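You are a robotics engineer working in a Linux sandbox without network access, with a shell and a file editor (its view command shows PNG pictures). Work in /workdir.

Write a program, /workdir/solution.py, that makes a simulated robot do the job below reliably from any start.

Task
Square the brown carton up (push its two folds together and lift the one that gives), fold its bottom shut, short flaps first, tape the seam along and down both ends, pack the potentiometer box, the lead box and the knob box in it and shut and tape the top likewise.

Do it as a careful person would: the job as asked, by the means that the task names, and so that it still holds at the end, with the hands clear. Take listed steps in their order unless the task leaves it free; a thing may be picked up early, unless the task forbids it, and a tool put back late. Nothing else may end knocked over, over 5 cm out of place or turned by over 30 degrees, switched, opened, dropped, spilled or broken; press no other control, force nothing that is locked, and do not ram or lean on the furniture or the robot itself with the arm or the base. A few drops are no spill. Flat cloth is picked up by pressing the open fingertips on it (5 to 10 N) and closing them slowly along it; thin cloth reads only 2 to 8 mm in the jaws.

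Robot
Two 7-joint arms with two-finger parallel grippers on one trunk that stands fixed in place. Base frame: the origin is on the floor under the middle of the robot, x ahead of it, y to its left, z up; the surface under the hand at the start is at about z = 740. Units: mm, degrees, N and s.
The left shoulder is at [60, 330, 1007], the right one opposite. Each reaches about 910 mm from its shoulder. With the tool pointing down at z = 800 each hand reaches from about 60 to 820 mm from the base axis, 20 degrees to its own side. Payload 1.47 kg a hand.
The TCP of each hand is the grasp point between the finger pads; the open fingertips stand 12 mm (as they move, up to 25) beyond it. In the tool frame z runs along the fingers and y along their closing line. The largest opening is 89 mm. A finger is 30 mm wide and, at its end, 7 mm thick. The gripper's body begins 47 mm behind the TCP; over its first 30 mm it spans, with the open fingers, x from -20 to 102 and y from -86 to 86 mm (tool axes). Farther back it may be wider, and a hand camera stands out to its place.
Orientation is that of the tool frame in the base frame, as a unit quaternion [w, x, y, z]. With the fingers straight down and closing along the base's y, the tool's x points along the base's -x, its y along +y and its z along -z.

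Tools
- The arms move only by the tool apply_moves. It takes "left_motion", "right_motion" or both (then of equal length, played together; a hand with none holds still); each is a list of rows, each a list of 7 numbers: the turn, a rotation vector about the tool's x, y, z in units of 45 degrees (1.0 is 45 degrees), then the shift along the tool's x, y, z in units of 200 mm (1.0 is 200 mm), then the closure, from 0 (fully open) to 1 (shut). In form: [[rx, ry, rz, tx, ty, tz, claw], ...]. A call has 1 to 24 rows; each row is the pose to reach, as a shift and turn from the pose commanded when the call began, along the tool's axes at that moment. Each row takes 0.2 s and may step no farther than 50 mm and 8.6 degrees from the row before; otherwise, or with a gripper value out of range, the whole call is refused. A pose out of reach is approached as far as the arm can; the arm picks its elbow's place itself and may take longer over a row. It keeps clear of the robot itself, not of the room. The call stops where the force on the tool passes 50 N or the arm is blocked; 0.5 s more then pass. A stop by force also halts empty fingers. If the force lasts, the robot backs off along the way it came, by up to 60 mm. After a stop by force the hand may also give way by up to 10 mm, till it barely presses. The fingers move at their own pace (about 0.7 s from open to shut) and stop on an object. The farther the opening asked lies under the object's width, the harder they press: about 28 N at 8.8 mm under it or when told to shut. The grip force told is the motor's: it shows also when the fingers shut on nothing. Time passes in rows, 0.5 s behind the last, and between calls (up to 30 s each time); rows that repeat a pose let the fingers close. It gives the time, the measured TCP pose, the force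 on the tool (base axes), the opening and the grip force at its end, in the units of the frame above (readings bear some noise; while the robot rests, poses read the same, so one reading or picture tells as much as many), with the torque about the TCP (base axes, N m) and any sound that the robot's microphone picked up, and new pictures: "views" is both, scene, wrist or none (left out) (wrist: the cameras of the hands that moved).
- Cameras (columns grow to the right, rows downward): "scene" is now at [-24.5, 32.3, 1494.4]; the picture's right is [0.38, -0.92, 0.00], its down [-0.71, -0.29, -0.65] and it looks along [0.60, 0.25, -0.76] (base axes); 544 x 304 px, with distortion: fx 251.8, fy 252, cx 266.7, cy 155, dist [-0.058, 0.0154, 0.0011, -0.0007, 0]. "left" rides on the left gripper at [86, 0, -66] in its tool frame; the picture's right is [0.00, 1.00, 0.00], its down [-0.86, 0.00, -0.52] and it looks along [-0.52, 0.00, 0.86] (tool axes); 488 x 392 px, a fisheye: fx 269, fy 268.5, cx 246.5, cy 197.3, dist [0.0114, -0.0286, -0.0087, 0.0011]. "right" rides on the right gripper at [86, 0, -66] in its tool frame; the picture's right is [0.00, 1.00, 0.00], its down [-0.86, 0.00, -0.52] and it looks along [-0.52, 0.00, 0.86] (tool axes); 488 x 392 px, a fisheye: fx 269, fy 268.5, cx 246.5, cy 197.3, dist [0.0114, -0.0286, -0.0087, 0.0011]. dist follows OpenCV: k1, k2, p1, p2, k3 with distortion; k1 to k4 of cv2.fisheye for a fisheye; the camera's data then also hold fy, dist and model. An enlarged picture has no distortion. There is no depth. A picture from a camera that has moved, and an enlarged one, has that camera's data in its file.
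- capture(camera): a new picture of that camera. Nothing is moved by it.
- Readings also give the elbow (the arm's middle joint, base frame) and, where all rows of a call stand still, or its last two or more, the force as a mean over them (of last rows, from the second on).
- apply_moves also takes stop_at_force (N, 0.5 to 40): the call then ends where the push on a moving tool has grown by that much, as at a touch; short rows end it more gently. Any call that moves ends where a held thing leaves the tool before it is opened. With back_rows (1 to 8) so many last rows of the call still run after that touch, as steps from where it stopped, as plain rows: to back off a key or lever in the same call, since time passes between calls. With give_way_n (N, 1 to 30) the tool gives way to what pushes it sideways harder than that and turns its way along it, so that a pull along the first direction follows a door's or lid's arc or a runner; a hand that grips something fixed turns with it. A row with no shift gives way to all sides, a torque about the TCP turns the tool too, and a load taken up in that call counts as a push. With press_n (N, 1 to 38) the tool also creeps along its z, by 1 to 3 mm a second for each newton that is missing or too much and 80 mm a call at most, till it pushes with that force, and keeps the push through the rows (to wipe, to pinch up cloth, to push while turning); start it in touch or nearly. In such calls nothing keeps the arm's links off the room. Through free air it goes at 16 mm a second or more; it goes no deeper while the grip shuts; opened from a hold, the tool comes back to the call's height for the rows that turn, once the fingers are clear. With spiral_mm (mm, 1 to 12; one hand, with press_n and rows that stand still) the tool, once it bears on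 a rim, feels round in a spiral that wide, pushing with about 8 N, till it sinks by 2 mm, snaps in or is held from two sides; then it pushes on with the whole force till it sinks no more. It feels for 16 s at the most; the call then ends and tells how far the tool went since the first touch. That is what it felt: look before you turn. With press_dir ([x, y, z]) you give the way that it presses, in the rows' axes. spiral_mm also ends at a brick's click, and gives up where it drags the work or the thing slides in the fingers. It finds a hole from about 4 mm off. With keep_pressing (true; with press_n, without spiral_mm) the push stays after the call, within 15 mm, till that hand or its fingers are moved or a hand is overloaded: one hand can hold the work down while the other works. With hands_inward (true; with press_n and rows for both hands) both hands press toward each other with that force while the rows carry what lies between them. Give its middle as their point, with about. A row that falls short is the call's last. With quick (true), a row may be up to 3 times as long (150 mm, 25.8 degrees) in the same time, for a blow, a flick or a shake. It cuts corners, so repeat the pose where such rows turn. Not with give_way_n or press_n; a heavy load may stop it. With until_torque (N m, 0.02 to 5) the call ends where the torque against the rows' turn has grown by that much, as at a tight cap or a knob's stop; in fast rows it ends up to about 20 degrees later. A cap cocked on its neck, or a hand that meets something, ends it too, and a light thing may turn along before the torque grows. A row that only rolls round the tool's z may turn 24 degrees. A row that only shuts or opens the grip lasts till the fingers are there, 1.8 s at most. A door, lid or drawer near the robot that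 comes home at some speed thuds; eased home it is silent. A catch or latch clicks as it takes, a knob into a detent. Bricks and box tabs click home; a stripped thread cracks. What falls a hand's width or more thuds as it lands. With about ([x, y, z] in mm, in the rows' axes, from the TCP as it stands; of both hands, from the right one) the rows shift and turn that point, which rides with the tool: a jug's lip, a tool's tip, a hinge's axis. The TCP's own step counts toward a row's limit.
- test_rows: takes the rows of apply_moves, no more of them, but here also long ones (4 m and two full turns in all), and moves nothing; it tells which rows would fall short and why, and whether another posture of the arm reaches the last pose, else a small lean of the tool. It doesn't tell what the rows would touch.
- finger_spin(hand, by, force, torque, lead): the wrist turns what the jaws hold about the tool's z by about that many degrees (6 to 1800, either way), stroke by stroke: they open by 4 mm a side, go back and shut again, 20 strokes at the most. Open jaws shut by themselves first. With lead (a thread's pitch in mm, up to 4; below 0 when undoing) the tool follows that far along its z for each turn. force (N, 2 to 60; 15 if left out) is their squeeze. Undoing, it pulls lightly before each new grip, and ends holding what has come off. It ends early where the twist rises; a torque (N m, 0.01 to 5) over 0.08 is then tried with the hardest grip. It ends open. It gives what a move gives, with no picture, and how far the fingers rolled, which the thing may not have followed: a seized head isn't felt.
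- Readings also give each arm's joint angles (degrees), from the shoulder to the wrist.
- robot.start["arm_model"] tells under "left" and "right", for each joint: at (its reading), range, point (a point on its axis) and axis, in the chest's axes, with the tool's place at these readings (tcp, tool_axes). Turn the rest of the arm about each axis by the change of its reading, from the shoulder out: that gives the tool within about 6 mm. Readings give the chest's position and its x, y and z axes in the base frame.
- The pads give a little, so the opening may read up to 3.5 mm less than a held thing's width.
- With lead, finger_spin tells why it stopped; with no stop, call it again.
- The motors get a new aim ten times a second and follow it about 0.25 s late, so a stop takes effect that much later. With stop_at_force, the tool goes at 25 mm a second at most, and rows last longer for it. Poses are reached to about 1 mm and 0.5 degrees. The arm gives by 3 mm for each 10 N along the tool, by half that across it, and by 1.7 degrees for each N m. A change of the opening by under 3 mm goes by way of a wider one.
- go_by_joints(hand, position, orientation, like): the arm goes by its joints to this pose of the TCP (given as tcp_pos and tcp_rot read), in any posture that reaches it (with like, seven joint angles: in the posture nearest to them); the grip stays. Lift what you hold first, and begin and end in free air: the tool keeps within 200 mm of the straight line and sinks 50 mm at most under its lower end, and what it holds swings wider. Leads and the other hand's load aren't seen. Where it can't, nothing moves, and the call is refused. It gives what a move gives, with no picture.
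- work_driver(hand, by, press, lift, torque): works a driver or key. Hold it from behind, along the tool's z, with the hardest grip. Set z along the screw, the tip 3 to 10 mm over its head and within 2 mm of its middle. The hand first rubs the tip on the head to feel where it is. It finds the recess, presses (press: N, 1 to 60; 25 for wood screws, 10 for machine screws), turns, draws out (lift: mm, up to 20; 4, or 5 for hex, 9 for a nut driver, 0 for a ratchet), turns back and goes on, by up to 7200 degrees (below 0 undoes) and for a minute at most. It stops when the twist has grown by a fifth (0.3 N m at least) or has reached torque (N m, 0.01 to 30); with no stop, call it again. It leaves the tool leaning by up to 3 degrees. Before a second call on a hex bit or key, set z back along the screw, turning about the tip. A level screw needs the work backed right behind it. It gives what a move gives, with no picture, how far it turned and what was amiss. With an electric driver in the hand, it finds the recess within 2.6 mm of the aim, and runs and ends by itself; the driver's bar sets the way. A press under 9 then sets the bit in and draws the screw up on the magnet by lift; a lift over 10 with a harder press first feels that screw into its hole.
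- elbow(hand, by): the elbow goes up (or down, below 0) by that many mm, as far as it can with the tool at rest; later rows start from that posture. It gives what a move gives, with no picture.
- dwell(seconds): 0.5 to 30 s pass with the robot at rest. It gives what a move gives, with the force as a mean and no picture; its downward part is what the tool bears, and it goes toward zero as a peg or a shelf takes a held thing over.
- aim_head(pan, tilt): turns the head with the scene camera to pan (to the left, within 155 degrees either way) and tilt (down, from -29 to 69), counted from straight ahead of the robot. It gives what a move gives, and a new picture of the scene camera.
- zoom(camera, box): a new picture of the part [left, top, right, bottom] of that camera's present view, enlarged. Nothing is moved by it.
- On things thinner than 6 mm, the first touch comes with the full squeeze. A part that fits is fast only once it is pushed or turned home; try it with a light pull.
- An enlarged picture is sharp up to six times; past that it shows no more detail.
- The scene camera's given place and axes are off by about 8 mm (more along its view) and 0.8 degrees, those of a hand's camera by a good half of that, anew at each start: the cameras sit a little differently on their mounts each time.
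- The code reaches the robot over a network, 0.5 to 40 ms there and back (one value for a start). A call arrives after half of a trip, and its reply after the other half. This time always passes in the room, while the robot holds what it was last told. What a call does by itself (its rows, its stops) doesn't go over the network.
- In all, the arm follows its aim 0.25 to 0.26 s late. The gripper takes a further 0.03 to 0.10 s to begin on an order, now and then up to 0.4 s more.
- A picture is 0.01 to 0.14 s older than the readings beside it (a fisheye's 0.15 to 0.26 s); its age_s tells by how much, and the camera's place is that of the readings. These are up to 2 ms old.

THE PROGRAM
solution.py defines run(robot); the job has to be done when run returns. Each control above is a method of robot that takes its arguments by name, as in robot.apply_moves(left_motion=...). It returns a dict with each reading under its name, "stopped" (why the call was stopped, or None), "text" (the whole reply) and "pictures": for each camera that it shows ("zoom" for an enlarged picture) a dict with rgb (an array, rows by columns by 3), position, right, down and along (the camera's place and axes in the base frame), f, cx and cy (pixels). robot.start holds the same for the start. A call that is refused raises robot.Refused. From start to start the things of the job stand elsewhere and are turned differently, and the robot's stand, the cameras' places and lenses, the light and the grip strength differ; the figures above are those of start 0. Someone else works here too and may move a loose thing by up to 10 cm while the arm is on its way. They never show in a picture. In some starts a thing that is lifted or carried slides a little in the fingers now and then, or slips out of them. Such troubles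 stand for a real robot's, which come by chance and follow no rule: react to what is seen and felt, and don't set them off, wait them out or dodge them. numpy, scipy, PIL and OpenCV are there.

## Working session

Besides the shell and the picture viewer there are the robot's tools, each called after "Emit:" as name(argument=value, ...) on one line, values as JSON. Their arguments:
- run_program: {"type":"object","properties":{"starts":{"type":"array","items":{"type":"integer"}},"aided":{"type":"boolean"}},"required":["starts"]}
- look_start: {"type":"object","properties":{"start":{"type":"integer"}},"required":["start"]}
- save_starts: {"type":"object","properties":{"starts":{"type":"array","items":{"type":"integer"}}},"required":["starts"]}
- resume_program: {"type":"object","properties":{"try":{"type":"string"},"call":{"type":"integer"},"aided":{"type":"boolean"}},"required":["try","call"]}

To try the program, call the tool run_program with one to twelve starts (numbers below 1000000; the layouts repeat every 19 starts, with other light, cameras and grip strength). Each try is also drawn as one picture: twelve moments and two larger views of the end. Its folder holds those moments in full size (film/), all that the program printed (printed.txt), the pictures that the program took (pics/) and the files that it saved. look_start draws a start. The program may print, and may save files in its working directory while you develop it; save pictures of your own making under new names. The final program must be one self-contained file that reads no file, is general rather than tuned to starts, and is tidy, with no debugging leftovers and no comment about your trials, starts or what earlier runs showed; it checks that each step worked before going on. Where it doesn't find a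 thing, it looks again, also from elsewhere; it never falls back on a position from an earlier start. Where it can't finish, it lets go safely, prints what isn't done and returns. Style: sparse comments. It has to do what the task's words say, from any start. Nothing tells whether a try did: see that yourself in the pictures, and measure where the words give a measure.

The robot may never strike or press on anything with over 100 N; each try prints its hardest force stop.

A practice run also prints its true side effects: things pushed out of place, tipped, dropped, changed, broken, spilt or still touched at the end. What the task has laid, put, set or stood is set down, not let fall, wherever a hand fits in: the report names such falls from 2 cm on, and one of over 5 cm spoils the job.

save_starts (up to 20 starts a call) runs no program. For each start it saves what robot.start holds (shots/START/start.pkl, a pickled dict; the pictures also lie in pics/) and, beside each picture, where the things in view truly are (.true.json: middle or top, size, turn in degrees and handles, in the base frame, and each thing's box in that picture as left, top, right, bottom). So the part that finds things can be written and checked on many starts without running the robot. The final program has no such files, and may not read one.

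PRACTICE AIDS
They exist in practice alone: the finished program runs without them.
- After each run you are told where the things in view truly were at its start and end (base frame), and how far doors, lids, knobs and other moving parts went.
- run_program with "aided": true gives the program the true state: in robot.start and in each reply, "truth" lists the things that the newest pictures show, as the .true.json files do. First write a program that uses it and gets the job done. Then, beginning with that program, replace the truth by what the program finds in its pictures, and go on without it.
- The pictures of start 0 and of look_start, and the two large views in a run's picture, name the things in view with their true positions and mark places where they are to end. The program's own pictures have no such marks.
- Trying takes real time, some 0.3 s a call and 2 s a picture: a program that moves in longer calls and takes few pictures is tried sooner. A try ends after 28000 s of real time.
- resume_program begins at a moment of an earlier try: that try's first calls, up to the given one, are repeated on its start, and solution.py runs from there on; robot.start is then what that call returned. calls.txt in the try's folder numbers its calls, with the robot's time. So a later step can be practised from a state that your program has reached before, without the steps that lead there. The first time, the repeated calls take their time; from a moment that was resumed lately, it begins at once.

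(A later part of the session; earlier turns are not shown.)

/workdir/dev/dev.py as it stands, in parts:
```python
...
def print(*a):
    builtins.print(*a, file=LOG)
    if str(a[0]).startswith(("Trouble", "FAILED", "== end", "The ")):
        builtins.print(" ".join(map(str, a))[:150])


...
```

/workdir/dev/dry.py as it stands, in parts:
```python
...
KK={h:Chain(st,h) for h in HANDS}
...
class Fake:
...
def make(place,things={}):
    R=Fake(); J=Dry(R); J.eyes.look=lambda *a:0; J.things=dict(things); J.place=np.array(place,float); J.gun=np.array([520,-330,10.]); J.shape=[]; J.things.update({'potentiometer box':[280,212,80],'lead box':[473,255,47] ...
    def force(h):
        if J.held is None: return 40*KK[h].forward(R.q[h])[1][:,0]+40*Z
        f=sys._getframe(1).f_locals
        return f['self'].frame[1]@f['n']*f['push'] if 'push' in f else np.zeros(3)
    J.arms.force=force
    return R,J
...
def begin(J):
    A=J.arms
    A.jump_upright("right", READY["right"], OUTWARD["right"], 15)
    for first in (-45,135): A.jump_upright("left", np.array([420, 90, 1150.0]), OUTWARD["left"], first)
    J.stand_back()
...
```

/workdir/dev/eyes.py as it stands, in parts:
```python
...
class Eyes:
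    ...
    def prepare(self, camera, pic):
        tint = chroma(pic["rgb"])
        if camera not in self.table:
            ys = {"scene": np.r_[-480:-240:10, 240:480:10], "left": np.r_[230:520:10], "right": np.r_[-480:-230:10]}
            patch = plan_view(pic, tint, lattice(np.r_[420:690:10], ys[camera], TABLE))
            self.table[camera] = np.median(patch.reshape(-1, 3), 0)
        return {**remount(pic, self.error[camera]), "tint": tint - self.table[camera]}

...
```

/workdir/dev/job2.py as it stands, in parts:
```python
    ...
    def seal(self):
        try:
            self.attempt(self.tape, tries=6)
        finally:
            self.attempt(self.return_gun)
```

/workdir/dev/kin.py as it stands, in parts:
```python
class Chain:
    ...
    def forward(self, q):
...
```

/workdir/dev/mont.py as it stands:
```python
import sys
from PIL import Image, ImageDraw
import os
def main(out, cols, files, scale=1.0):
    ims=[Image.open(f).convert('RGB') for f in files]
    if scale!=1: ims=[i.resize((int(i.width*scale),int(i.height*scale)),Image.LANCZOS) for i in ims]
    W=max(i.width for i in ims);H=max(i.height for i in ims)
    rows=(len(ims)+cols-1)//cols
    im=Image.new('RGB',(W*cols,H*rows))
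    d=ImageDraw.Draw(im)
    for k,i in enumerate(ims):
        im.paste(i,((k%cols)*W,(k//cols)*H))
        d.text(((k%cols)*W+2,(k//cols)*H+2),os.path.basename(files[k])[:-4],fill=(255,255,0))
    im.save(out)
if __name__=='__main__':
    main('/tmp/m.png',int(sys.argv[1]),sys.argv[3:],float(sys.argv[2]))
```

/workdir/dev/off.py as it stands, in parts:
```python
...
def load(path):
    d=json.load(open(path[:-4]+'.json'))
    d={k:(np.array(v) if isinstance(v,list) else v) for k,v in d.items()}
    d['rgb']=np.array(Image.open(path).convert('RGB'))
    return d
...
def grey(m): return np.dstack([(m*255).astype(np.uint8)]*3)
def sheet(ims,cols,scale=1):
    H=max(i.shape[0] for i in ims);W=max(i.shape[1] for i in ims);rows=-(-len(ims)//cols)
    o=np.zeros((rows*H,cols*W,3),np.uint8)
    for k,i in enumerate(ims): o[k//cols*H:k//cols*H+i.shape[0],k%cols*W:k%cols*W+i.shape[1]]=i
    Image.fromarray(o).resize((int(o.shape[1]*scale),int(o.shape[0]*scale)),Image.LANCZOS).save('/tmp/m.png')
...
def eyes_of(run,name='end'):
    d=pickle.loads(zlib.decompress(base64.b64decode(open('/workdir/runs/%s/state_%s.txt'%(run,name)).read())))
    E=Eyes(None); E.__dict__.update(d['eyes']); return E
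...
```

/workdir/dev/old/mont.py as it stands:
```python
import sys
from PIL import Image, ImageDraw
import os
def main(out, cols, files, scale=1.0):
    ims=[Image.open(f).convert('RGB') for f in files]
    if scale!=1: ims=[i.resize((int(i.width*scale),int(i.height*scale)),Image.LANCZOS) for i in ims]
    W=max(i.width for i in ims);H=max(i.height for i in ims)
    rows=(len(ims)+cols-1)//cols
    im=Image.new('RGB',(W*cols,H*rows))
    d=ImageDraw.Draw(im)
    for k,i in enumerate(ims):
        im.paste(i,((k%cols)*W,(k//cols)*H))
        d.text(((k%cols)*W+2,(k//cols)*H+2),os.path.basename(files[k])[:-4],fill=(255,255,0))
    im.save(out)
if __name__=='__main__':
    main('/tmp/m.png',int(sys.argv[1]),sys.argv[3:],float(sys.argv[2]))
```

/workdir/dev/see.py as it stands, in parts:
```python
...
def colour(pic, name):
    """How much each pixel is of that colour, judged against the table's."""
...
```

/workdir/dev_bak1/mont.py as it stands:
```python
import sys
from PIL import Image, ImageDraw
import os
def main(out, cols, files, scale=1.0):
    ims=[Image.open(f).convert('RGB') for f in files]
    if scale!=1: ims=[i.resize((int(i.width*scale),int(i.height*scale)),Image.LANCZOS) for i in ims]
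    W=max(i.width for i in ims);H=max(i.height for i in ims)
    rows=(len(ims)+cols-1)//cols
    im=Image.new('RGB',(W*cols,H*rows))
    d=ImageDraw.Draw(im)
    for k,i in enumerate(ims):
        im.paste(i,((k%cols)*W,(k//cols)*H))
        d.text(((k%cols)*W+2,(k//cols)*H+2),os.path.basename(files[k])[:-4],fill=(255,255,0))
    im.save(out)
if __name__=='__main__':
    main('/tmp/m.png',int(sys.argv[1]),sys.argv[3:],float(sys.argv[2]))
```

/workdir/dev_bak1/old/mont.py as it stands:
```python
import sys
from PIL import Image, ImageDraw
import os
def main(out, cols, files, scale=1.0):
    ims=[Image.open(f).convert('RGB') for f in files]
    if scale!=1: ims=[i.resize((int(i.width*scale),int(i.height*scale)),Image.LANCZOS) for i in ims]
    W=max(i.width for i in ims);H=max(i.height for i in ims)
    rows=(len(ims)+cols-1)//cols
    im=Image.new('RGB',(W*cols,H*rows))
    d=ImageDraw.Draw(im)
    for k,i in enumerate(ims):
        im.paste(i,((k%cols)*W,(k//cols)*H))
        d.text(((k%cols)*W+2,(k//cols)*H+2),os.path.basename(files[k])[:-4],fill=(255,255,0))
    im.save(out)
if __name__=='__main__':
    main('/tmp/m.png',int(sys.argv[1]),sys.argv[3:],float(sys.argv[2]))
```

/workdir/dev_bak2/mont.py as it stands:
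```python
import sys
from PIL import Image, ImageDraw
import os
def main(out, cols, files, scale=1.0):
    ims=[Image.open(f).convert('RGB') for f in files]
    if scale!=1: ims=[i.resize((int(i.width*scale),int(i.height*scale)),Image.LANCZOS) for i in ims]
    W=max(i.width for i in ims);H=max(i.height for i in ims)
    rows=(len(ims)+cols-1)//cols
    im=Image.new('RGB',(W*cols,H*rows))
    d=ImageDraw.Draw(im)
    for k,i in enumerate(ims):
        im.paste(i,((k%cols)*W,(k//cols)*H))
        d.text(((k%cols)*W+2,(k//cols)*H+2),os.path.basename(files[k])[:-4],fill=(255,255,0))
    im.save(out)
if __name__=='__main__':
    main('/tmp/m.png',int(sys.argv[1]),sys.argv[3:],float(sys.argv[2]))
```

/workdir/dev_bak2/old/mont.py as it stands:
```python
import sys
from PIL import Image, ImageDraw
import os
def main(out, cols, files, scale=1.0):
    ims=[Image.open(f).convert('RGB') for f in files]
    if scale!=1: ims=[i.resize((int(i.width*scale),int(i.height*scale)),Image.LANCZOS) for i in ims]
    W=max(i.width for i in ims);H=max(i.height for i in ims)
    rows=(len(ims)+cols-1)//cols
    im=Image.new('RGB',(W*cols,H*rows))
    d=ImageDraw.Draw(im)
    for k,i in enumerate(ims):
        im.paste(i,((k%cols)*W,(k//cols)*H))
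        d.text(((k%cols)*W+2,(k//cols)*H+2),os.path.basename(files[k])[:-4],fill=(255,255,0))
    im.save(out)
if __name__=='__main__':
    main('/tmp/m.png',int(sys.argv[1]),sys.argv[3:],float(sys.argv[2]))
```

View /tmp/m.png

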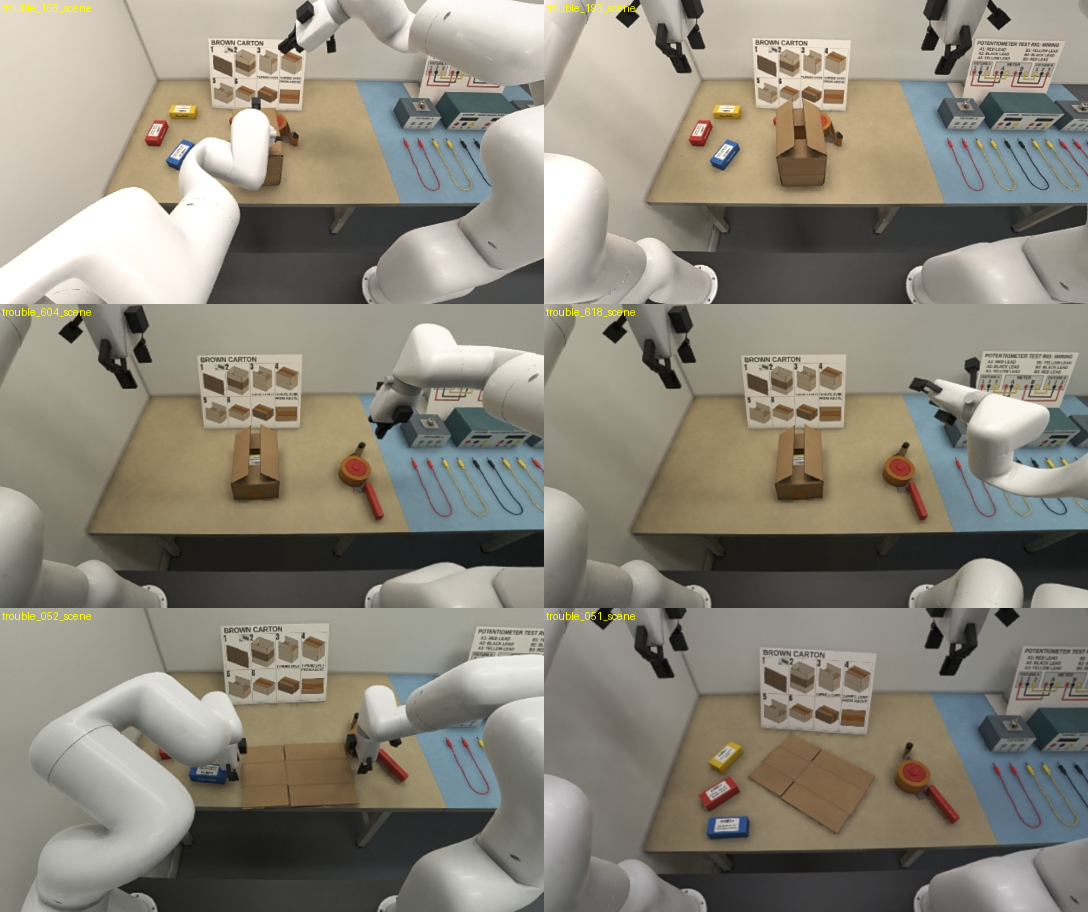

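```bash
cd /workdir; grep -h "^tape gun" runs/058_start*/log.txt | awk '{print $3,$4,$5}' | tr '\n' ' ' | cut -c1-900; echo; cat > /tmp/d.py <<'E'
import sys; sys.argv=['x','2','[]']
exec(open('/workdir/dev/dry.py').read().split("if __name__")[0])
import traceback
og=Fake.go_by_joints
def gj(s,hand,position,orientation,like):
    n=[f.name for f in traceback.extract_stack() if f.filename=='<string>' and f.name in('grip_gun','come_in','put_gun')]
    if hand=='right' and n: print('  ',n[-1],s.q[hand],'->',np.array(like),'elbow',KK[hand].forward(s.q[hand])[2][3],KK[hand].forward(np.array(like))[2][3])
    return og(s,hand,position,orientation,like)
Fake.go_by_joints=gj
for gun,c,m in (([507,-272,10],(513,33),126),([507,-272,10],(513,33),53),([466,-338,5],(513,33),53),([547,-374,10],(511,37),126),([429,-372,22],(515,35),126),([591,-337,24],(520,30),126)):
    R,J=make(c); begin(J); J.gun=np.array(gun,float); J.carton=np.array([*c,0.]); J.flaps=np.array([90,90,45,45.]); J.middle=m
    print(gun); J.seal()
E
python3 /tmp/d.py 2>&1 | grep -v "^tape  *j4"; grep -h -A6 "roll -100" runs/058_start{7,9,10,6}/log.txt | cut -c5-80 | head -64
```

```text
[521.9, -253.0, 25.6] [521.9, -253.1, 25.5] [520.9, -249.5, 25.3] [521.0, -249.6, 25.2] [521.1, -251.3, 25.9] [522.6, -250.2, 25.4] [646.5, -371.6, 10.4] [646.2, -371.8, 10.3] [646.5, -369.8, 10.4] [646.6, -370.1, 10.7] [646.2, -370.2, 10.6] [537.5, -294.4, 36.3] [537.5, -294.3, 36.4] [672.2, 7.0, -103.9] [672.1, 6.8, -103.9] [672.3, 7.1, -103.8] [672.3, 7.1, -103.8] [672.2, 7.0, -103.8] [672.0, 7.0, -103.9] [672.1, 7.0, -103.9] [672.1, 7.0, -103.9] [672.2, 7.1, -103.9] [672.4, 7.0, -103.9] [672.1, 7.0, -103.9] [431.1, -369.1, 22.8] [431.1, -369.2, 22.7] [432.0, -366.4, 22.9] [432.2, -366.5, 22.9] [431.4, -366.6, 23.0] [431.2, -366.6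, 22.8] [498.7, -273.6, 10.0] [498.7, -273.7, 10.0] [501.1, -272.6, 10.1] [501.8, -273.0, 10.0] [502.6, -273.5, 9.5] [502.6, -272.9, 10.0] [502.5, -272.9, 10.0] [504.7, -273.8, 9.8] [507.7, -272.3, 10.0] [466.1, -338.6, 4.9] [466.2, -338.5, 5.0] [466.1, -338.

[507, -272, 10]
   grip_gun [ 15.  -9.  -5.  84.  -1. 105. 100.] -> [-10. -13.   2. 175. -27. -31.  11.] elbow [  68. -333. 1305.] [  47. -326. 1304.]
   come_in [ 15. -14. -20. 118.  40.  74.  70.] -> [  0. -13.  -7. 118.  43.  76.  68.] elbow [  44. -353. 1303.] [  46. -336. 1304.]
   put_gun [ 17. -14. -22. 118.  39.  74.  71.] -> [ 15. -14. -20. 118.  40.  74.  70.] elbow [  42. -356. 1303.] [  44. -353. 1303.]
   put_gun [-38. -19.  22. 171. -54. -31.  36.] -> [ 15.  -9.  -5.  84.  -1. 105. 100.] elbow [  33. -284. 1300.] [  68. -333. 1305.]
[507, -272, 10]
   grip_gun [ 15.  -9.  -5.  84.  -1. 105. 100.] -> [-10. -13.   2. 175. -27. -31.  11.] elbow [  68. -333. 1305.] [  47. -326. 1304.]
   come_in [ 15. -14. -20. 118.  40.  74.  70.] -> [ 40. -18. -41. 119.  33.  70.  75.] elbow [  44. -353. 1303.] [  42. -390. 1298.]
   put_gun [ 45. -20. -45. 119.  31.  69.  77.] -> [ 15. -14. -20. 118.  40.  74.  70.] elbow [  42. -401. 1296.] [  44. -353. 1303.]
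   put_gun [-38. -19.  22. 171. -54. -31.  36.] -> [ 15.  -9.  -5.  84.  -1. 105. 100.] elbow [  33. -284. 1300.] [  68. -333. 1305.]
[466, -338, 5]
   grip_gun [ 15.  -9.  -5.  84.  -1. 105. 100.] -> [ 70. -57. -59. 176.  64. -49. -83.] elbow [  68. -333. 1305.] [  23. -563. 1188.]
   come_in [121. -45. -89.  81. 170. -72. -72.] -> [ 40. -18. -41. 119.  33.  70.  75.] elbow [ 212. -477. 1216.] [  42. -390. 1298.]
   put_gun [ 45. -20. -45. 119.  31.  69.  77.] -> [121. -45. -89.  81. 170. -72. -72.] elbow [  42. -401. 1296.] [ 212. -477. 1216.]
   put_gun [ 15. -40. -22. 180.  18. -14. -32.] -> [ 15.  -9.  -5.  84.  -1. 105. 100.] elbow [ -81. -388. 1263.] [  68. -333. 1305.]
[547, -374, 10]
   grip_gun [ 15.  -9.  -5.  84.  -1. 105. 100.] -> [-20.   1. -14. 157. -64. -36.  26.] elbow [  68. -333. 1305.] [ 110. -362. 1299.]
   come_in [ -9. -13.   1. 117.  44.  77.  67.] -> [  0. -13.  -7. 118.  43.  76.  68.] elbow [  47. -327. 1304.] [  46. -336. 1304.]
   put_gun [ 17. -14. -22. 118.  39.  73.  71.] -> [ -9. -13.   1. 117.  44.  77.  67.] elbow [  42. -356. 1303.] [  47. -327. 1304.]
   put_gun [-17.  -2. -18. 155. -73. -33.  36.] -> [ 15.  -9.  -5.  84.  -1. 105. 100.] elbow [  92. -357. 1302.] [  68. -333. 1305.]
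[429, -372, 22]
   grip_gun [ 15.  -9.  -5.  84.  -1. 105. 100.] -> [  30.  -25.  -86.  158. -121.  -26.   46.] elbow [  68. -333. 1305.] [ -18. -435. 1274.]
   come_in [ 95. -74. -61. 118. -35.  71. 128.] -> [  0. -13.  -7. 118.  43.  76.  68.] elbow [ 131. -598. 1114.] [  46. -336. 1304.]
   put_gun [ 17. -14. -22. 118.  39.  74.  71.] -> [ 95. -74. -61. 118. -35.  71. 128.] elbow [  42. -356. 1303.] [ 131. -598. 1114.]
   put_gun [  13.  -16.  -69.  158. -116.  -36.   45.] -> [ 15.  -9.  -5.  84.  -1. 105. 100.] elbow [   8. -392. 1294.] [  68. -333. 1305.]
[591, -337, 24]
   grip_gun [ 15.  -9.  -5.  84.  -1. 105. 100.] -> [-20.  14. -12. 138. -84. -40.  40.] elbow [  68. -333. 1305.] [ 169. -381. 1279.]
   come_in [-11. -13.   3. 117.  45.  78.  67.] -> [  0. -13.  -7. 118.  43.  76.  68.] elbow [  48. -325. 1304.] [  46. -336. 1304.]
   put_gun [ 17. -14. -22. 118.  39.  74.  71.] -> [-11. -13.   3. 117.  45.  78.  67.] elbow [  42. -355. 1303.] [  48. -325. 1304.]
   put_gun [-15.  12. -17. 136. -89. -41.  47.] -> [ 15.  -9.  -5.  84.  -1. 105. 100.] elbow [ 160. -372. 1284.] [  68. -333. 1305.]
roll -100 53 felt 2.6 off [-1.9 -0.3] F [0 0 3] L [2 0 0] rip
roll -100 53 felt 4.5 off [-1.9 -0.3] F [-2  0  4] L [ 1  0 -1] 
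roll -110 53 felt 1.3 off [-1.3 -1.4] F [-1  0  1] L [0 1 0] 
roll -110 53 felt 2.2 off [-0.9 -2.1] F [-1  0  2] L [ 0  0 -1] 
roll -110 53 felt 4.6 off [-1.  -1.8] F [-3  0  4] L [1 0 0] 
roll -114 49 felt 2.9 off [-0.6 -2. ] F [-2  0  2] L [ 1  0 -1] 
roll -114 44 felt 1.6 off [ 1.7 -2. ] F [-2  0  0] L [ 3 -1 -1] 
roll -114 44 felt 4.2 off [ 1.5 -2. ] F [-4  0  0] L [ 4 -1  0] 

roll -100 53 felt 3.1 off [ 0.4 -1.1] F [0 1 3] L [ 3 -1  0] 
roll -110 53 felt 2.2 off [ 0.8 -1.8] F [-1  1  2] L [1 1 0] 
roll -110 53 felt 3.7 off [ 0.9 -2. ] F [-1  1  4] L [ 2  0 -1] 
roll -114 49 felt 3.7 off [ 1. -2.] F [-3  2  2] L [ 3 -1 -1] 
roll -114 44 felt 2.0 off [ 2.9 -2. ] F [-2  1  0] L [2 0 0] rip
roll -114 44 felt 3.4 off [ 3.5 -2. ] F [-3  1  0] L [ 3 -1  0] 
roll -114 36 felt 3.7 off [ 4.3 -2. ] F [-4  2  0] L [ 3 -1  0] 

roll -100 53 felt 1.3 off [-1.9 -0.5] F [0 1 1] L [ 0 -1  0] 
roll -100 53 felt 4.9 off [-1.9 -0.1] F [-1  0  5] L [-1  0 -1] rip
roll -110 53 felt 2.8 off [-1.7 -0.6] F [0 0 3] L [0 0 0] 
roll -114 49 felt 0.7 off [-0.6 -1.2] F [-1  0  0] L [2 0 1] 
roll -114 49 felt 3.9 off [-0.5 -1.2] F [-3  0  2] L [2 0 0] 
roll -114 44 felt 2.7 off [ 0.7 -1.2] F [-3  0 -2] L [2 1 1] 
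roll -114 36 felt 3.8 off [ 1.4 -1.2] F [-4  1 -1] L [5 1 0] rip
roll -114 26 felt 4.3 off [ 1.6 -1.2] F [-4  1  0] L [ 5 -1 -1] rip

roll -100 53 felt 3.7 off [-0.3  0.2] F [0 0 4] L [1 0 0] rip
roll -110 53 felt 2.7 off [-0.  -0.3] F [-1  0  2] L [ 1  0 -1] 
roll -114 49 felt 4.0 off [-0.  -0.3] F [-3  0  3] L [ 4 -2  0] 
roll -114 44 felt 2.2 off [ 1.7 -0.3] F [-2  0  0] L [ 2 -1  0] rip
roll -114 44 felt 3.3 off [ 2.4 -0.3] F [-3 -1  0] L [ 4 -1  0] 
roll -114 36 felt 4.6 off [ 2.3 -0.3] F [-5  0  1] L [ 3 -1  1] 
roll -114 26 felt 4.0 off [ 2.8 -0.3] F [-4  0  1] L [3 0 0] rip

roll -100 53 felt 4.4 off [-2.6  3.1] F [-1 -1  4] L [0 0 0] rip
roll -110 53 felt 0.9 off [-1.9  1.9] F [-1 -1  0] L [0 0 0] 
roll -110 53 felt 0.2 off [-1.1  0.4] F [0 0 0] L [0 0 0] 
roll -110 53 felt 4.8 off [-1.2  0.7] F [-2  0  4] L [0 0 1] 
roll -114 49 felt 2.6 off [-0.8  0.4] F [-2 -2  1] L [3 1 1] 
roll -114 44 felt 7.9 off [-4.5  0.4] F [-8 -2 10] L [2 1 1] 
roll -114 44 felt 1.6 off [-2.2  0.4] F [-2 -2  0] L [2 0 1] 

roll -100 53 felt 5.0 off [2.3 0.3] F [0 0 5] L [3 0 1] rip
roll -110 53 felt 3.8 off [2.3 0.2] F [-1 -1  4] L [3 0 1] 
roll -114 49 felt 2.4 off [ 2.9 -0.1] F [-2 -1  2] L [2 0 2] 
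roll -114 44 felt 2.2 off [ 4.6 -0.1] F [-2  0 -1] L [ 5 -1  0] rip
roll -114 44 felt 5.2 off [ 3.5 -0.1] F [-5  0  0] L [ 4 -1  1] 
roll -114 36 felt 4.3 off [ 3.6 -0.1] F [-4  0  0] L [4 0 1] 
roll -114 26 felt 4.6 off [ 3.6 -0.1] F [-5  1  0] L [4 0 0] rip

roll -100 53 felt 2.8 off [-2.3 -1.3] F [1 1 3] L [0 0 1] rip
roll -110 53 felt 0.5 off [-1.5 -2.7] F [0 0 1] L [0 0 0] 
roll -110 53 felt -0.1 off [-0.6 -4.3] F [-1  1 -1] L [ 0  1 -1] 
roll -110 53 felt 3.5 off [-0.5 -4.5] F [-2  0  3] L [0 0 1] 
roll -114 49 felt -0.4 off [ 0.9 -5.3] F [ 0  1 -1] L [0 0 0] 
roll -114 49 felt 2.3 off [ 1.5 -5.6] F [-2  1  0] L [1 1 0] 
roll -114 44 felt 2.7 off [ 2.7 -5.6] F [-3  1  0] L [3 0 0] 

roll -100 53 felt 4.9 off [1.6 0.1] F [2 0 5] L [ 2 -1  0] rip
roll -110 53 felt 2.3 off [ 2.  -0.6] F [0 0 2] L [2 0 1] 
roll -114 49 felt 6.7 off [ 1.1 -0.1] F [-4 -1  7] L [ 3 -1  0] 
roll -114 44 felt 2.2 off [ 2.8 -0.1] F [-2  0 -2] L [2 0 1] rip
roll -114 44 felt 2.6 off [ 4.2 -0.1] F [-3  1  0] L [ 2 -1  0] 
roll -114 36 felt 2.3 off [ 6.3 -0.1] F [-2  1  0] L [ 2 -1  0] 
```

```bash
cd /workdir; for s in 0 13; do grep -B19 "doesn't meet" runs/058_start$s/log.txt | head -14| cut -c3-150; echo; done; grep -h "^tape at" runs/058_start*/log.txt | sed 's/tape at//; s/  */ /g' | sort | awk '{printf "%s %s/%s/%s; ", $1$2, $(NF-4),$(NF-2),$NF}' | fold -w 220; python3 dev/mont.py 3 0.8 runs/058_start0/trouble_45* runs/058_start{0,7,13}/tape_*_114.png
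```

```text
  roll -40 53 felt 7.1 off [ 0.1 -0.3] F [ 0 -1  7] L [0 0 0] rip
  roll -65 53 felt 6.7 off [0.1 0.4] F [ 0 -1  7] L [0 0 0] rip
  roll -85 53 felt 4.8 off [ 0.1 -1. ] F [ 0 -1  5] L [ 0 -1  0] rip
pe at [114.   0.  16.] min 0.60 med 0.63 share 1.00
backed t=774 l e[-1, -2, 0] F[3.9, -1.6, -0.3] w89 r e[0, -4, 2] F[-1.1, -0.1, 2.4] w22
  carton [] true [508.   29.5 792. ] front [512. -47.] yaw -180.0 btf=90 bw=93 fbf=90 ftf=90 ltf=90 lw=87 rtf=90 rw=87 [0.90]
  roll -100 53 felt 4.1 off [ 3.1 -1.4] F [1 0 4] L [ 3 -1  1] rip
  roll -110 53 felt 1.5 off [ 3.7 -2.4] F [0 0 2] L [ 3 -1  2] 
  roll -110 53 felt 5.0 off [ 3.5 -2. ] F [-1  1  5] L [ 4 -1  1] 
  roll -114 49 felt 2.7 off [ 3.9 -2.3] F [ 1 -1  8] L [ 3 -1  0] 
  roll -114 44 felt 1.7 off [ 6.1 -2.3] F [-2 -1 14] L [ 2 -1  2] 
  roll -114 44 felt 2.4 off [ 7.6 -2.3] F [-2  0 16] L [3 0 1] 
  roll -114 36 felt 0.7 off [11.3 -2.3] F [-1 -1 16] L [ 3 -2  0] 
  roll -114 36 felt 1.9 off [13.8 -2.3] F [-2  0 17] L [ 3 -1  1] 

  roll 10 53 felt 6.9 off [ 2. -2.] F [2 0 7] L [0 0 0] rip, rip
  roll -15 53 felt 6.8 off [ 2.  -1.6] F [2 0 7] L [0 1 0] rip
  roll -40 53 felt 7.5 off [ 2.  -0.3] F [1 1 8] L [0 0 0] rip, rip
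  roll -65 53 felt 6.1 off [ 2.  -0.2] F [2 0 6] L [1 0 0] rip
  roll -85 53 felt 6.1 off [ 2.  -0.1] F [0 1 6] L [0 1 0] rip
pe at [114.   0.  16.] min 0.60 med 0.63 share 1.00
backed t=866 l e[1, 1, 1] F[2.5, -0.3, -0.7] w89 r e[0, 0, 2] F[-0.6, -0.4, 1.4] w22
  carton [] true [514.5  33.  792. ] front [519. -44.] yaw -178.0 btf=90 bw=92 fbf=90 ftf=90 ltf=90 lw=88 rtf=90 rw=88 [0.25]
  roll -100 53 felt 4.3 off [ 5.  -0.3] F [1 0 4] L [2 0 0] rip
  roll -110 53 felt 1.1 off [ 5.6 -1.5] F [1 1 2] L [ 2 -1  0] 
  roll -110 53 felt 3.0 off [ 5.9 -1.9] F [0 0 4] L [ 2 -1  0] 
  roll -114 49 felt 3.6 off [ 6. -2.] F [0 0 8] L [ 2 -1  0] 
  roll -114 44 felt 1.4 off [ 8.5 -2. ] F [-1 -1 15] L [ 3 -1  0] 
  roll -114 44 felt -0.3 off [12.5 -2. ] F [ 0  0 12] L [2 0 1] 

[-102.0. 0.50/0.57/1.00; [-102.0. 0.52/0.60/1.00; [-102.0. 0.53/0.57/1.00; [-102.0. 0.54/0.59/1.00; [-102.0. 0.55/0.57/1.00; [-102.0. 0.55/0.57/1.00; [-102.0. 0.55/0.58/1.00; [-102.0. 0.56/0.58/1.00; [-102.0. 0.56/0.58/1
.00; [-102.0. 0.56/0.59/1.00; [-102.0. 0.56/0.59/1.00; [-102.0. 0.57/0.60/1.00; [-102.0. 0.57/0.61/1.00; [-114.0. 0.44/0.48/1.00; [-114.0. 0.46/0.47/1.00; [-114.0. 0.54/0.58/1.00; [-114.0. 0.55/0.57/1.00; [-114.0. 0.56/0
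.59/1.00; [-114.0. 0.58/0.61/1.00; [-114.0. 0.59/0.63/1.00; [-114.0. 0.59/0.64/1.00; [-114.0. 0.62/0.65/1.00; [-114.0. 0.66/0.77/1.00; [-114.0. 0.77/0.80/1.00; [-114.0. 0.81/0.83/1.00; [-114.0. 0.83/0.86/1.00; [114.0. 0.
49/0.52/1.00; [114.0. 0.50/0.53/1.00; [114.0. 0.50/0.55/1.00; [114.0. 0.51/0.52/1.00; [114.0. 0.51/0.52/1.00; [114.0. 0.52/0.54/1.00; [114.0. 0.53/0.55/1.00; [114.0. 0.57/0.61/1.00; [114.0. 0.58/0.60/1.00; [114.0. 0.60/0
.63/1.00; [114.0. 0.60/0.63/1.00; [114.0. 0.60/0.63/1.00; [114.0. 0.60/0.64/1.00; [114.0. 0.64/0.68/1.00; [114.0. 0.66/0.68/1.00; 
```

View /tmp/m.png

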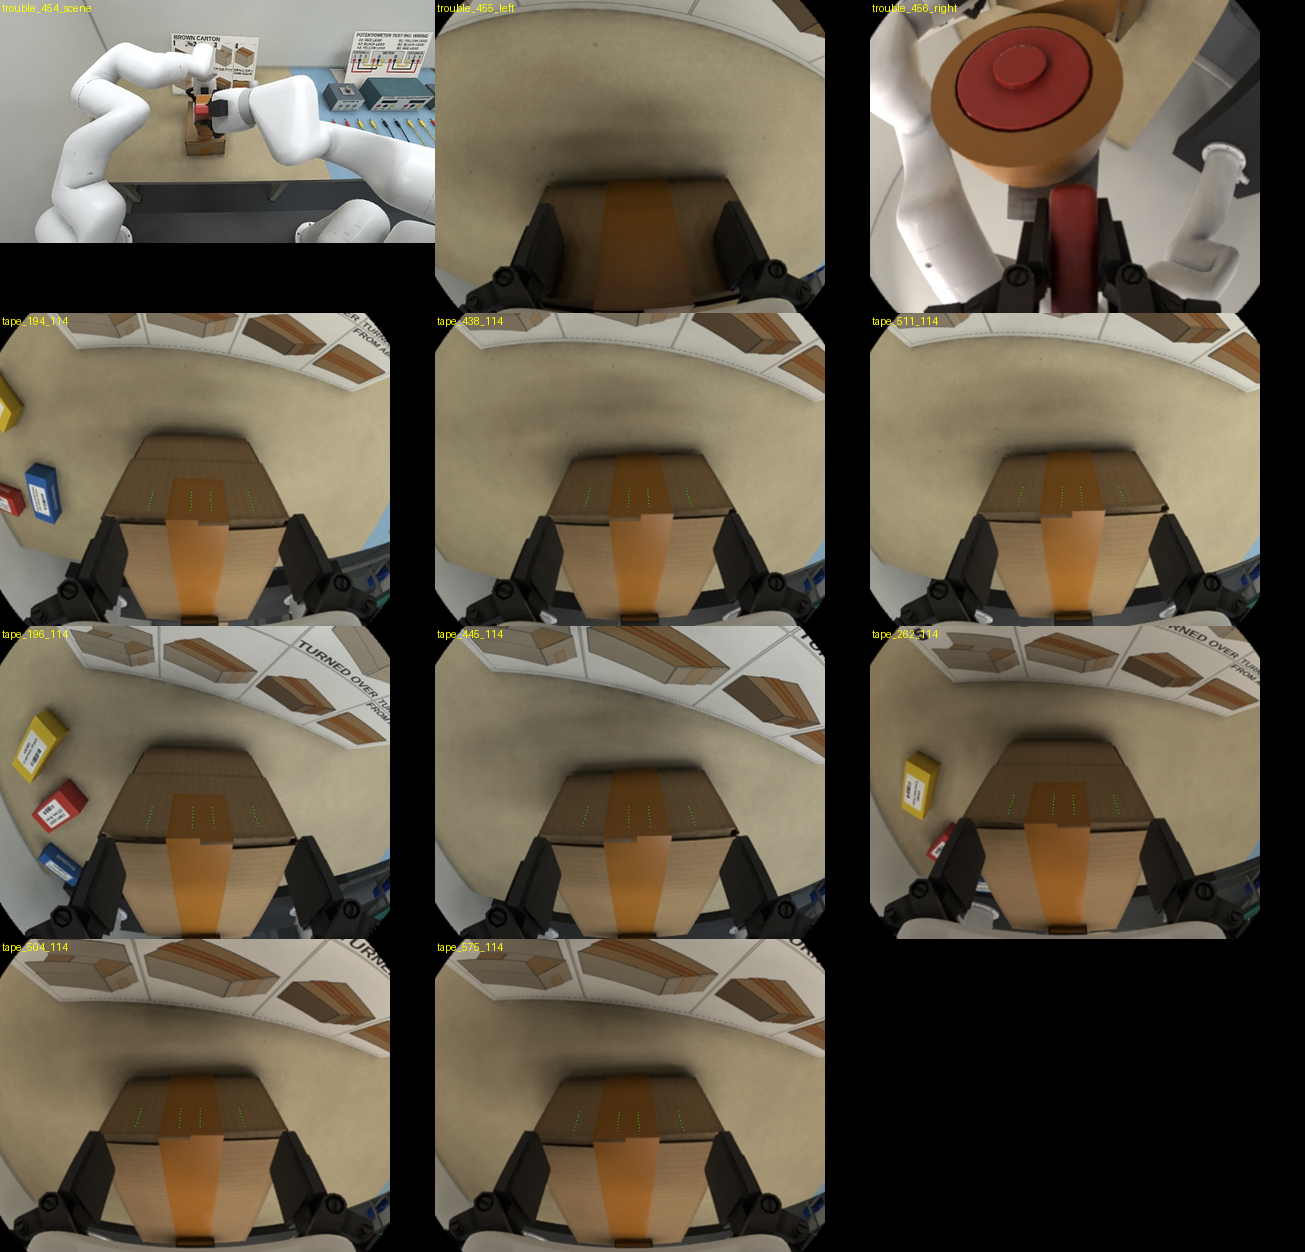

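```bash
cd /workdir; grep -h "^cameras" runs/05[78]_start*/log.txt runs/057_start*/printed.txt 2>/dev/null | cut -c9-50; sed -n 1,12p runs/058_start13/log.txt | cut -c1-150; cat > /tmp/a.py <<'E'
exec(open('/workdir/dev/off.py').read())
E=eyes_of('058_start13','1_square')
fs=sorted(glob.glob('/workdir/runs/058_start13/pics/*_zoom.png'))[:4]
ims=[]
for f in fs:
    p=E.prepare('scene',load(f)); ims+=[p['rgb'],grey(colour(p,'dark'))]
ims+=[np.array(Image.open('/workdir/runs/058_start9/'+n).convert('RGB')) for n in ('trouble_053_left.png','trouble_054_right.png')]
sheet(ims,4,0.6)
E
python3 /tmp/a.py; sed -n 1,22p runs/058_start9/log.txt | cut -c1-140
```

```text
[-0.1, 0.2, 0.7, 0.0, 2.5, 1.9, 0.0, -0.0,
[-0.1, 0.4, 0.9, 3.3, -1.8, 13.1, 0.0, 0.0
[-0.8, -0.0, -0.1, -3.4, 6.6, 3.1, 0.0, 0.
[-0.7, 0.6, 0.8, -1.5, 3.3, -20.9, 0.1, 0.
[0.2, 0.1, 0.3, 4.8, -8.4, 9.9, 0.0, -0.0,
[-0.6, 0.7, -0.5, -2.1, 1.2, 1.3, -0.0, 0.
[-0.2, -0.8, 0.5, -2.7, -4.0, 6.6, 0.1, -0
[-0.5, -0.4, -0.4, 1.5, 4.4, 16.6, 0.0, 0.
[-0.5, -0.1, 0.2, -5.3, 7.7, 10.7, 0.1, 0.
[0.1, -0.0, -0.5, -2.8, 0.8, 0.8, 0.1, 0.0
== 0_survey: call 0 t=0
Trouble: the head's camera doesn't show the fingers
    at survey:853 call 51
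  trouble t=63 l e[0, 0, 0] F[-0.1, 0.5, 0.0] w88 r e[0, 0, 0] F[0.5, 0.9, -0.6] w89
cameras [-0.7, 0.6, 0.8, -1.5, 3.3, -20.9, 0.1, 0.1, 0.1, 2.6, 4.3, 6.0, 0.2, 0.1, -0.2, 0.6, -6.1, 8.2] [0.00]
carton [481.9, -9.7, -35.3] [0.89]
tape gun [431.1, -369.1, 22.8] [0.77]
place [515.0, 35.0] [0.77]
== 1_square: call 96 t=110
carton [524.9, 51.8, -35.7, 1.5] [0.91]
carton [482.0, -9.7, -35.5] [0.87]
slide to [482.0, -17.7, -8.9] [0.87]
== 0_survey: call 0 t=0
cameras [-0.5, -0.4, -0.4, 1.5, 4.4, 16.6, 0.0, 0.0, 0.1, 0.9, -1.0, -4.7, 0.0, 0.1, 0.0, 1.4, -1.1, -1.9] [0.00]
carton [598.8, -75.3, 3.5] [0.76]
tape gun [592.0, -335.3, 24.4] [0.83]
place [520.0, 25.0] [0.83]
== 1_square: call 28 t=32
carton [594.2, -0.2, 2.6, 1.6] [0.96]
carton [598.5, -75.3, 3.4] [0.87]
slide to [498.5, -99.3, 2.5] [0.87]
unmoved? scene 0.68 [0.4, 0.1, 0.1] [0.68]
  pressed t=46 l e[1, 1, 3] F[-3.0, 2.2, 7.3] w61 r e[1, -1, 6] F[-0.8, -1.6, 8.1] w61
  slid t=50 l e[2, 1, 4] F[1.7, 2.1, 5.0] w61 r e[5, 1, 5] F[3.1, -0.5, 6.6] w61
carton [508.3, -96.3, 2.7] [0.64]
unmoved? scene 0.73 [-1.5, -0.3, 0.8] [0.73]
Trouble: a move was stopped: stopped in row 5 (right hand): the force on the tool changed by as much as was asked; the commanded pose now li
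    at square:968 pop_open:901 hover:192 move:189 call 52
  trouble t=65 l e[0, 0, 0] F[0.0, -0.5, -0.1] w70 r e[0, 0, 0] F[0.7, 0.1, -0.7] w70
    hands in carton's frame [ -0. 209.  46.] [   5. -206.   56.]
carton [501.4, -21.7, 2.9, 1.7] [0.86]
carton [508.2, -96.5, 2.8] [0.64]
slide to [518.2, -96.5, 2.8] [0.64]
unmoved? scene 0.62 [-1.1, -0.1, 0.8] [0.62]
```

View /tmp/m.png

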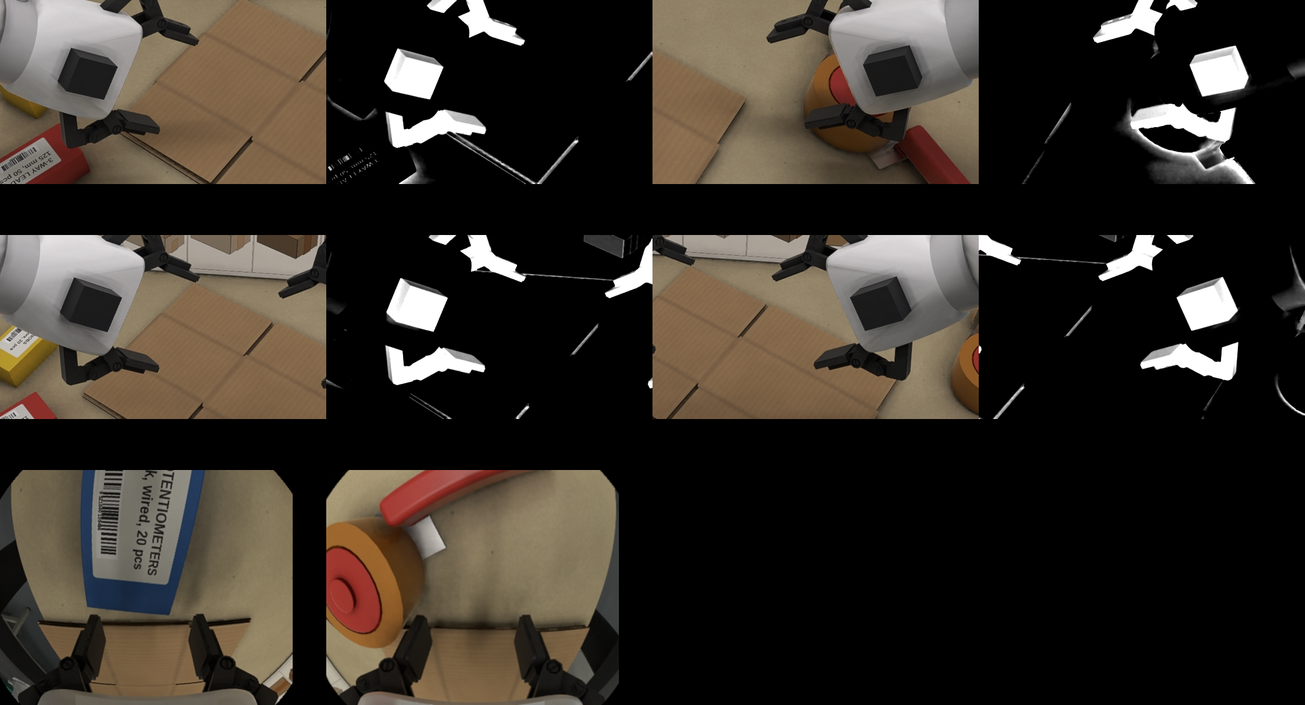

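```bash
cd /workdir; sed -n 23,48p runs/058_start9/log.txt | cut -c1-140; grep "^tape gun" runs/058_start9/log.txt | head -3; grep -h "slide to" -A4 runs/058_start{0,2,6,7,10,12,13}/log.txt | grep "slide to\|^carton" | cut -c1-60 | paste - - ; grep -h "popped\|  88 t" runs/058_start*/log.txt | cut -c1-110
```

```text
  pressed t=83 l e[1, 1, 3] F[-1.7, 1.7, 6.4] w60 r e[0, -2, 4] F[-3.0, -1.6, 10.3] w61
  slid t=84 l e[-1, 1, 3] F[-2.5, 1.9, 6.9] w61 r e[-1, -3, 4] F[-4.0, -0.9, 11.4] w62
carton [514.9, -96.9, 3.8] [0.81]
slide to [524.9, -96.9, 0.9] [0.81]
unmoved? scene 0.70 [0.3, 0.0, -0.1] [0.70]
  pressed t=103 l e[0, 0, 1] F[-1.5, 2.1, 5.6] w60 r e[1, -4, 3] F[-1.1, -0.4, 8.4] w60
  slid t=105 l e[-1, -1, 1] F[-1.7, 2.0, 4.7] w60 r e[2, -4, 3] F[-2.0, -2.3, 8.2] w61
carton [524.7, -97.1, 1.3] [0.82]
unmoved? scene 0.74 [0.0, 0.2, 0.1] [0.74]
  pushed t=123 l e[0, 2, 0] F[0.4, 4.1, 0.5] w70 r e[5, -7, 9] F[-0.2, -11.0, 21.8] w76
  popped t=127 l e[1, 5, 0] F[-0.2, 9.5, 2.4] w70 r e[-3, -4, -4] F[0.3, -7.6, -0.9] w71
  75 t=130 l e[-1, 8, -1] F[-1.0, 13.7, -0.3] w70 r e[3, -4, 10] F[-3.4, -10.6, 25.4] w74
carton [515.5, -23.7, -0.1, 21.9] true [515. -93. 772.] front [515. -23.] yaw -90.0 bw=158 [0.90]
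unmoved? scene 0.82 [0.1, 0.0, -0.0] [0.82]
  88 t=150 l e[2, -1, 2] F[1.0, 1.8, -0.6] w70 r e[1, 0, 0] F[-0.6, -2.5, 1.3] w60
  press t=157 l e[0, 0, 0] F[0.4, 0.5, 0.1] w89 r e[2, 1, 5] F[-2.4, -0.9, 9.0] w60
  peak t=183 l e[0, -1, 0] F[-0.4, -0.3, -0.2] w89 r e[5, 1, 5] F[0.0, -1.7, 9.5] w62
carton [516.3, -90.3, 0.3, 91.3] true [515.5 -89.  818.5] front [516. -91.] yaw -90.0 btf=0 bw=89 rw=91 [0.88]
== 2_stand_up: call 126 t=193
carton [516.2, -90.4, 0.4] true [515.5 -89.  818.5] front [516. -91.] yaw -90.0 btf=0 bw=89 rw=91 [0.89]
unmoved? scene 0.84 [0.0, -0.1, 0.0] [0.84]
  squeezed -8.8 t=206 l e[0, 9, -2] F[-0.4, 8.9, -1.0] w60 r e[0, -8, 0] F[-0.9, -9.4, 1.5] w60
  carried t=210 l e[0, 7, -2] F[-0.6, 13.4, -0.6] w60 r e[2, -9, 0] F[-0.2, -13.1, 0.4] w60
  set 1.9 t=212 l e[0, 0, 0] F[0.0, 1.3, 0.4] w60 r e[0, 0, 0] F[-0.3, -1.4, 0.5] w59
carton [480.4, 18.8, -90.2, 0.5, -0.5, -0.2, 0.6, 0.0] true [478.   18.5 866. ] front [401.  18.] yaw -90.0 bw=90 fbf=0 lw=90 rw=90 [0.92]
unmoved? scene 0.91 [-0.0, 0.0, -0.0] [0.91]
tape gun [592.0, -335.3, 24.4] [0.83]
tape gun [577.5, -355.3, 27.5] [0.69]
tape gun [593.4, -333.4, 25.0] [0.64]
slide to [444.5, 49.9, 0.0] [0.89]	carton [450.5, 49.5, 0.9] [0.87]
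slide to [494.1, 36.0, 3.3] [0.92]	carton [495.3, 37.9, 3.5] [0.85]
slide to [503.5, -87.8, 6.9] [0.84]	carton [503.7, -84.8, 7.1] [0.75]
slide to [434.4, 16.0, 9.4] [0.79]	carton [439.5, 16.5, 10.8] [0.89]
slide to [557.5, -86.4, 0.1] [0.66]	carton [561.5, -84.2, -0.3] [0.63]
slide to [541.0, 36.9, -0.1] [0.77]	carton [543.9, 38.5, -0.5] [0.77]
slide to [482.0, -17.7, -8.9] [0.87]	carton [480.3, -17.4, -9.0] [0.88]
  popped t=69 l e[-1, 5, 0] F[-0.4, 5.7, -0.2] w70 r e[1, -5, 1] F[0.5, -6.2, -0.3] w70
  88 t=91 l e[0, 1, 4] F[0.3, 2.1, 0.5] w70 r e[-1, -2, -1] F[-0.1, -1.4, 0.5] w60
  popped t=73 l e[2, 5, -1] F[-0.6, 7.0, 1.6] w70 r e[0, -5, 0] F[-1.1, -6.4, -0.1] w70
  88 t=98 l e[-1, -1, 0] F[-0.1, 1.8, -0.7] w70 r e[2, 1, 0] F[0.2, -1.1, 0.5] w60
  popped t=70 l e[0, 5, 0] F[-1.1, 4.4, -0.9] w70 r e[0, -5, 0] F[0.9, -5.3, 0.8] w70
  88 t=95 l e[1, 1, 2] F[0.2, 1.6, -0.8] w70 r e[-1, 1, 2] F[0.8, -1.4, 0.1] w60
  popped t=150 l e[2, 6, 0] F[1.1, 7.2, 1.6] w70 r e[-1, -3, -1] F[-0.4, -7.6, 0.1] w70
  88 t=172 l e[1, -1, 2] F[0.0, 1.0, -1.5] w70 r e[-1, -1, 1] F[-0.8, -1.1, 1.0] w60
  popped t=63 l e[-1, 5, 0] F[-0.3, 8.0, -0.2] w70 r e[1, -3, -1] F[0.3, -8.0, 0.9] w70
  88 t=87 l e[1, 0, -1] F[-0.5, 1.4, -0.6] w70 r e[0, -1, 1] F[0.0, -2.3, 0.8] w60
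  popped t=65 l e[0, 5, 0] F[-1.1, 6.9, 0.3] w70 r e[-1, -5, 0] F[1.4, -5.9, 0.1] w70
  88 t=87 l e[2, 0, 0] F[0.7, 2.1, -0.2] w70 r e[-1, 0, 0] F[0.6, -1.5, 0.2] w60
  popped t=68 l e[-1, 5, 0] F[-1.9, 7.3, 1.1] w70 r e[1, -4, -2] F[2.4, -5.9, 0.4] w70
  88 t=91 l e[1, 1, -1] F[-1.3, 1.5, -0.9] w70 r e[1, -1, 0] F[-0.1, -1.5, -0.3] w60
  popped t=127 l e[1, 5, 0] F[-0.2, 9.5, 2.4] w70 r e[-3, -4, -4] F[0.3, -7.6, -0.9] w71
  88 t=150 l e[2, -1, 2] F[1.0, 1.8, -0.6] w70 r e[1, 0, 0] F[-0.6, -2.5, 1.3] w60
```

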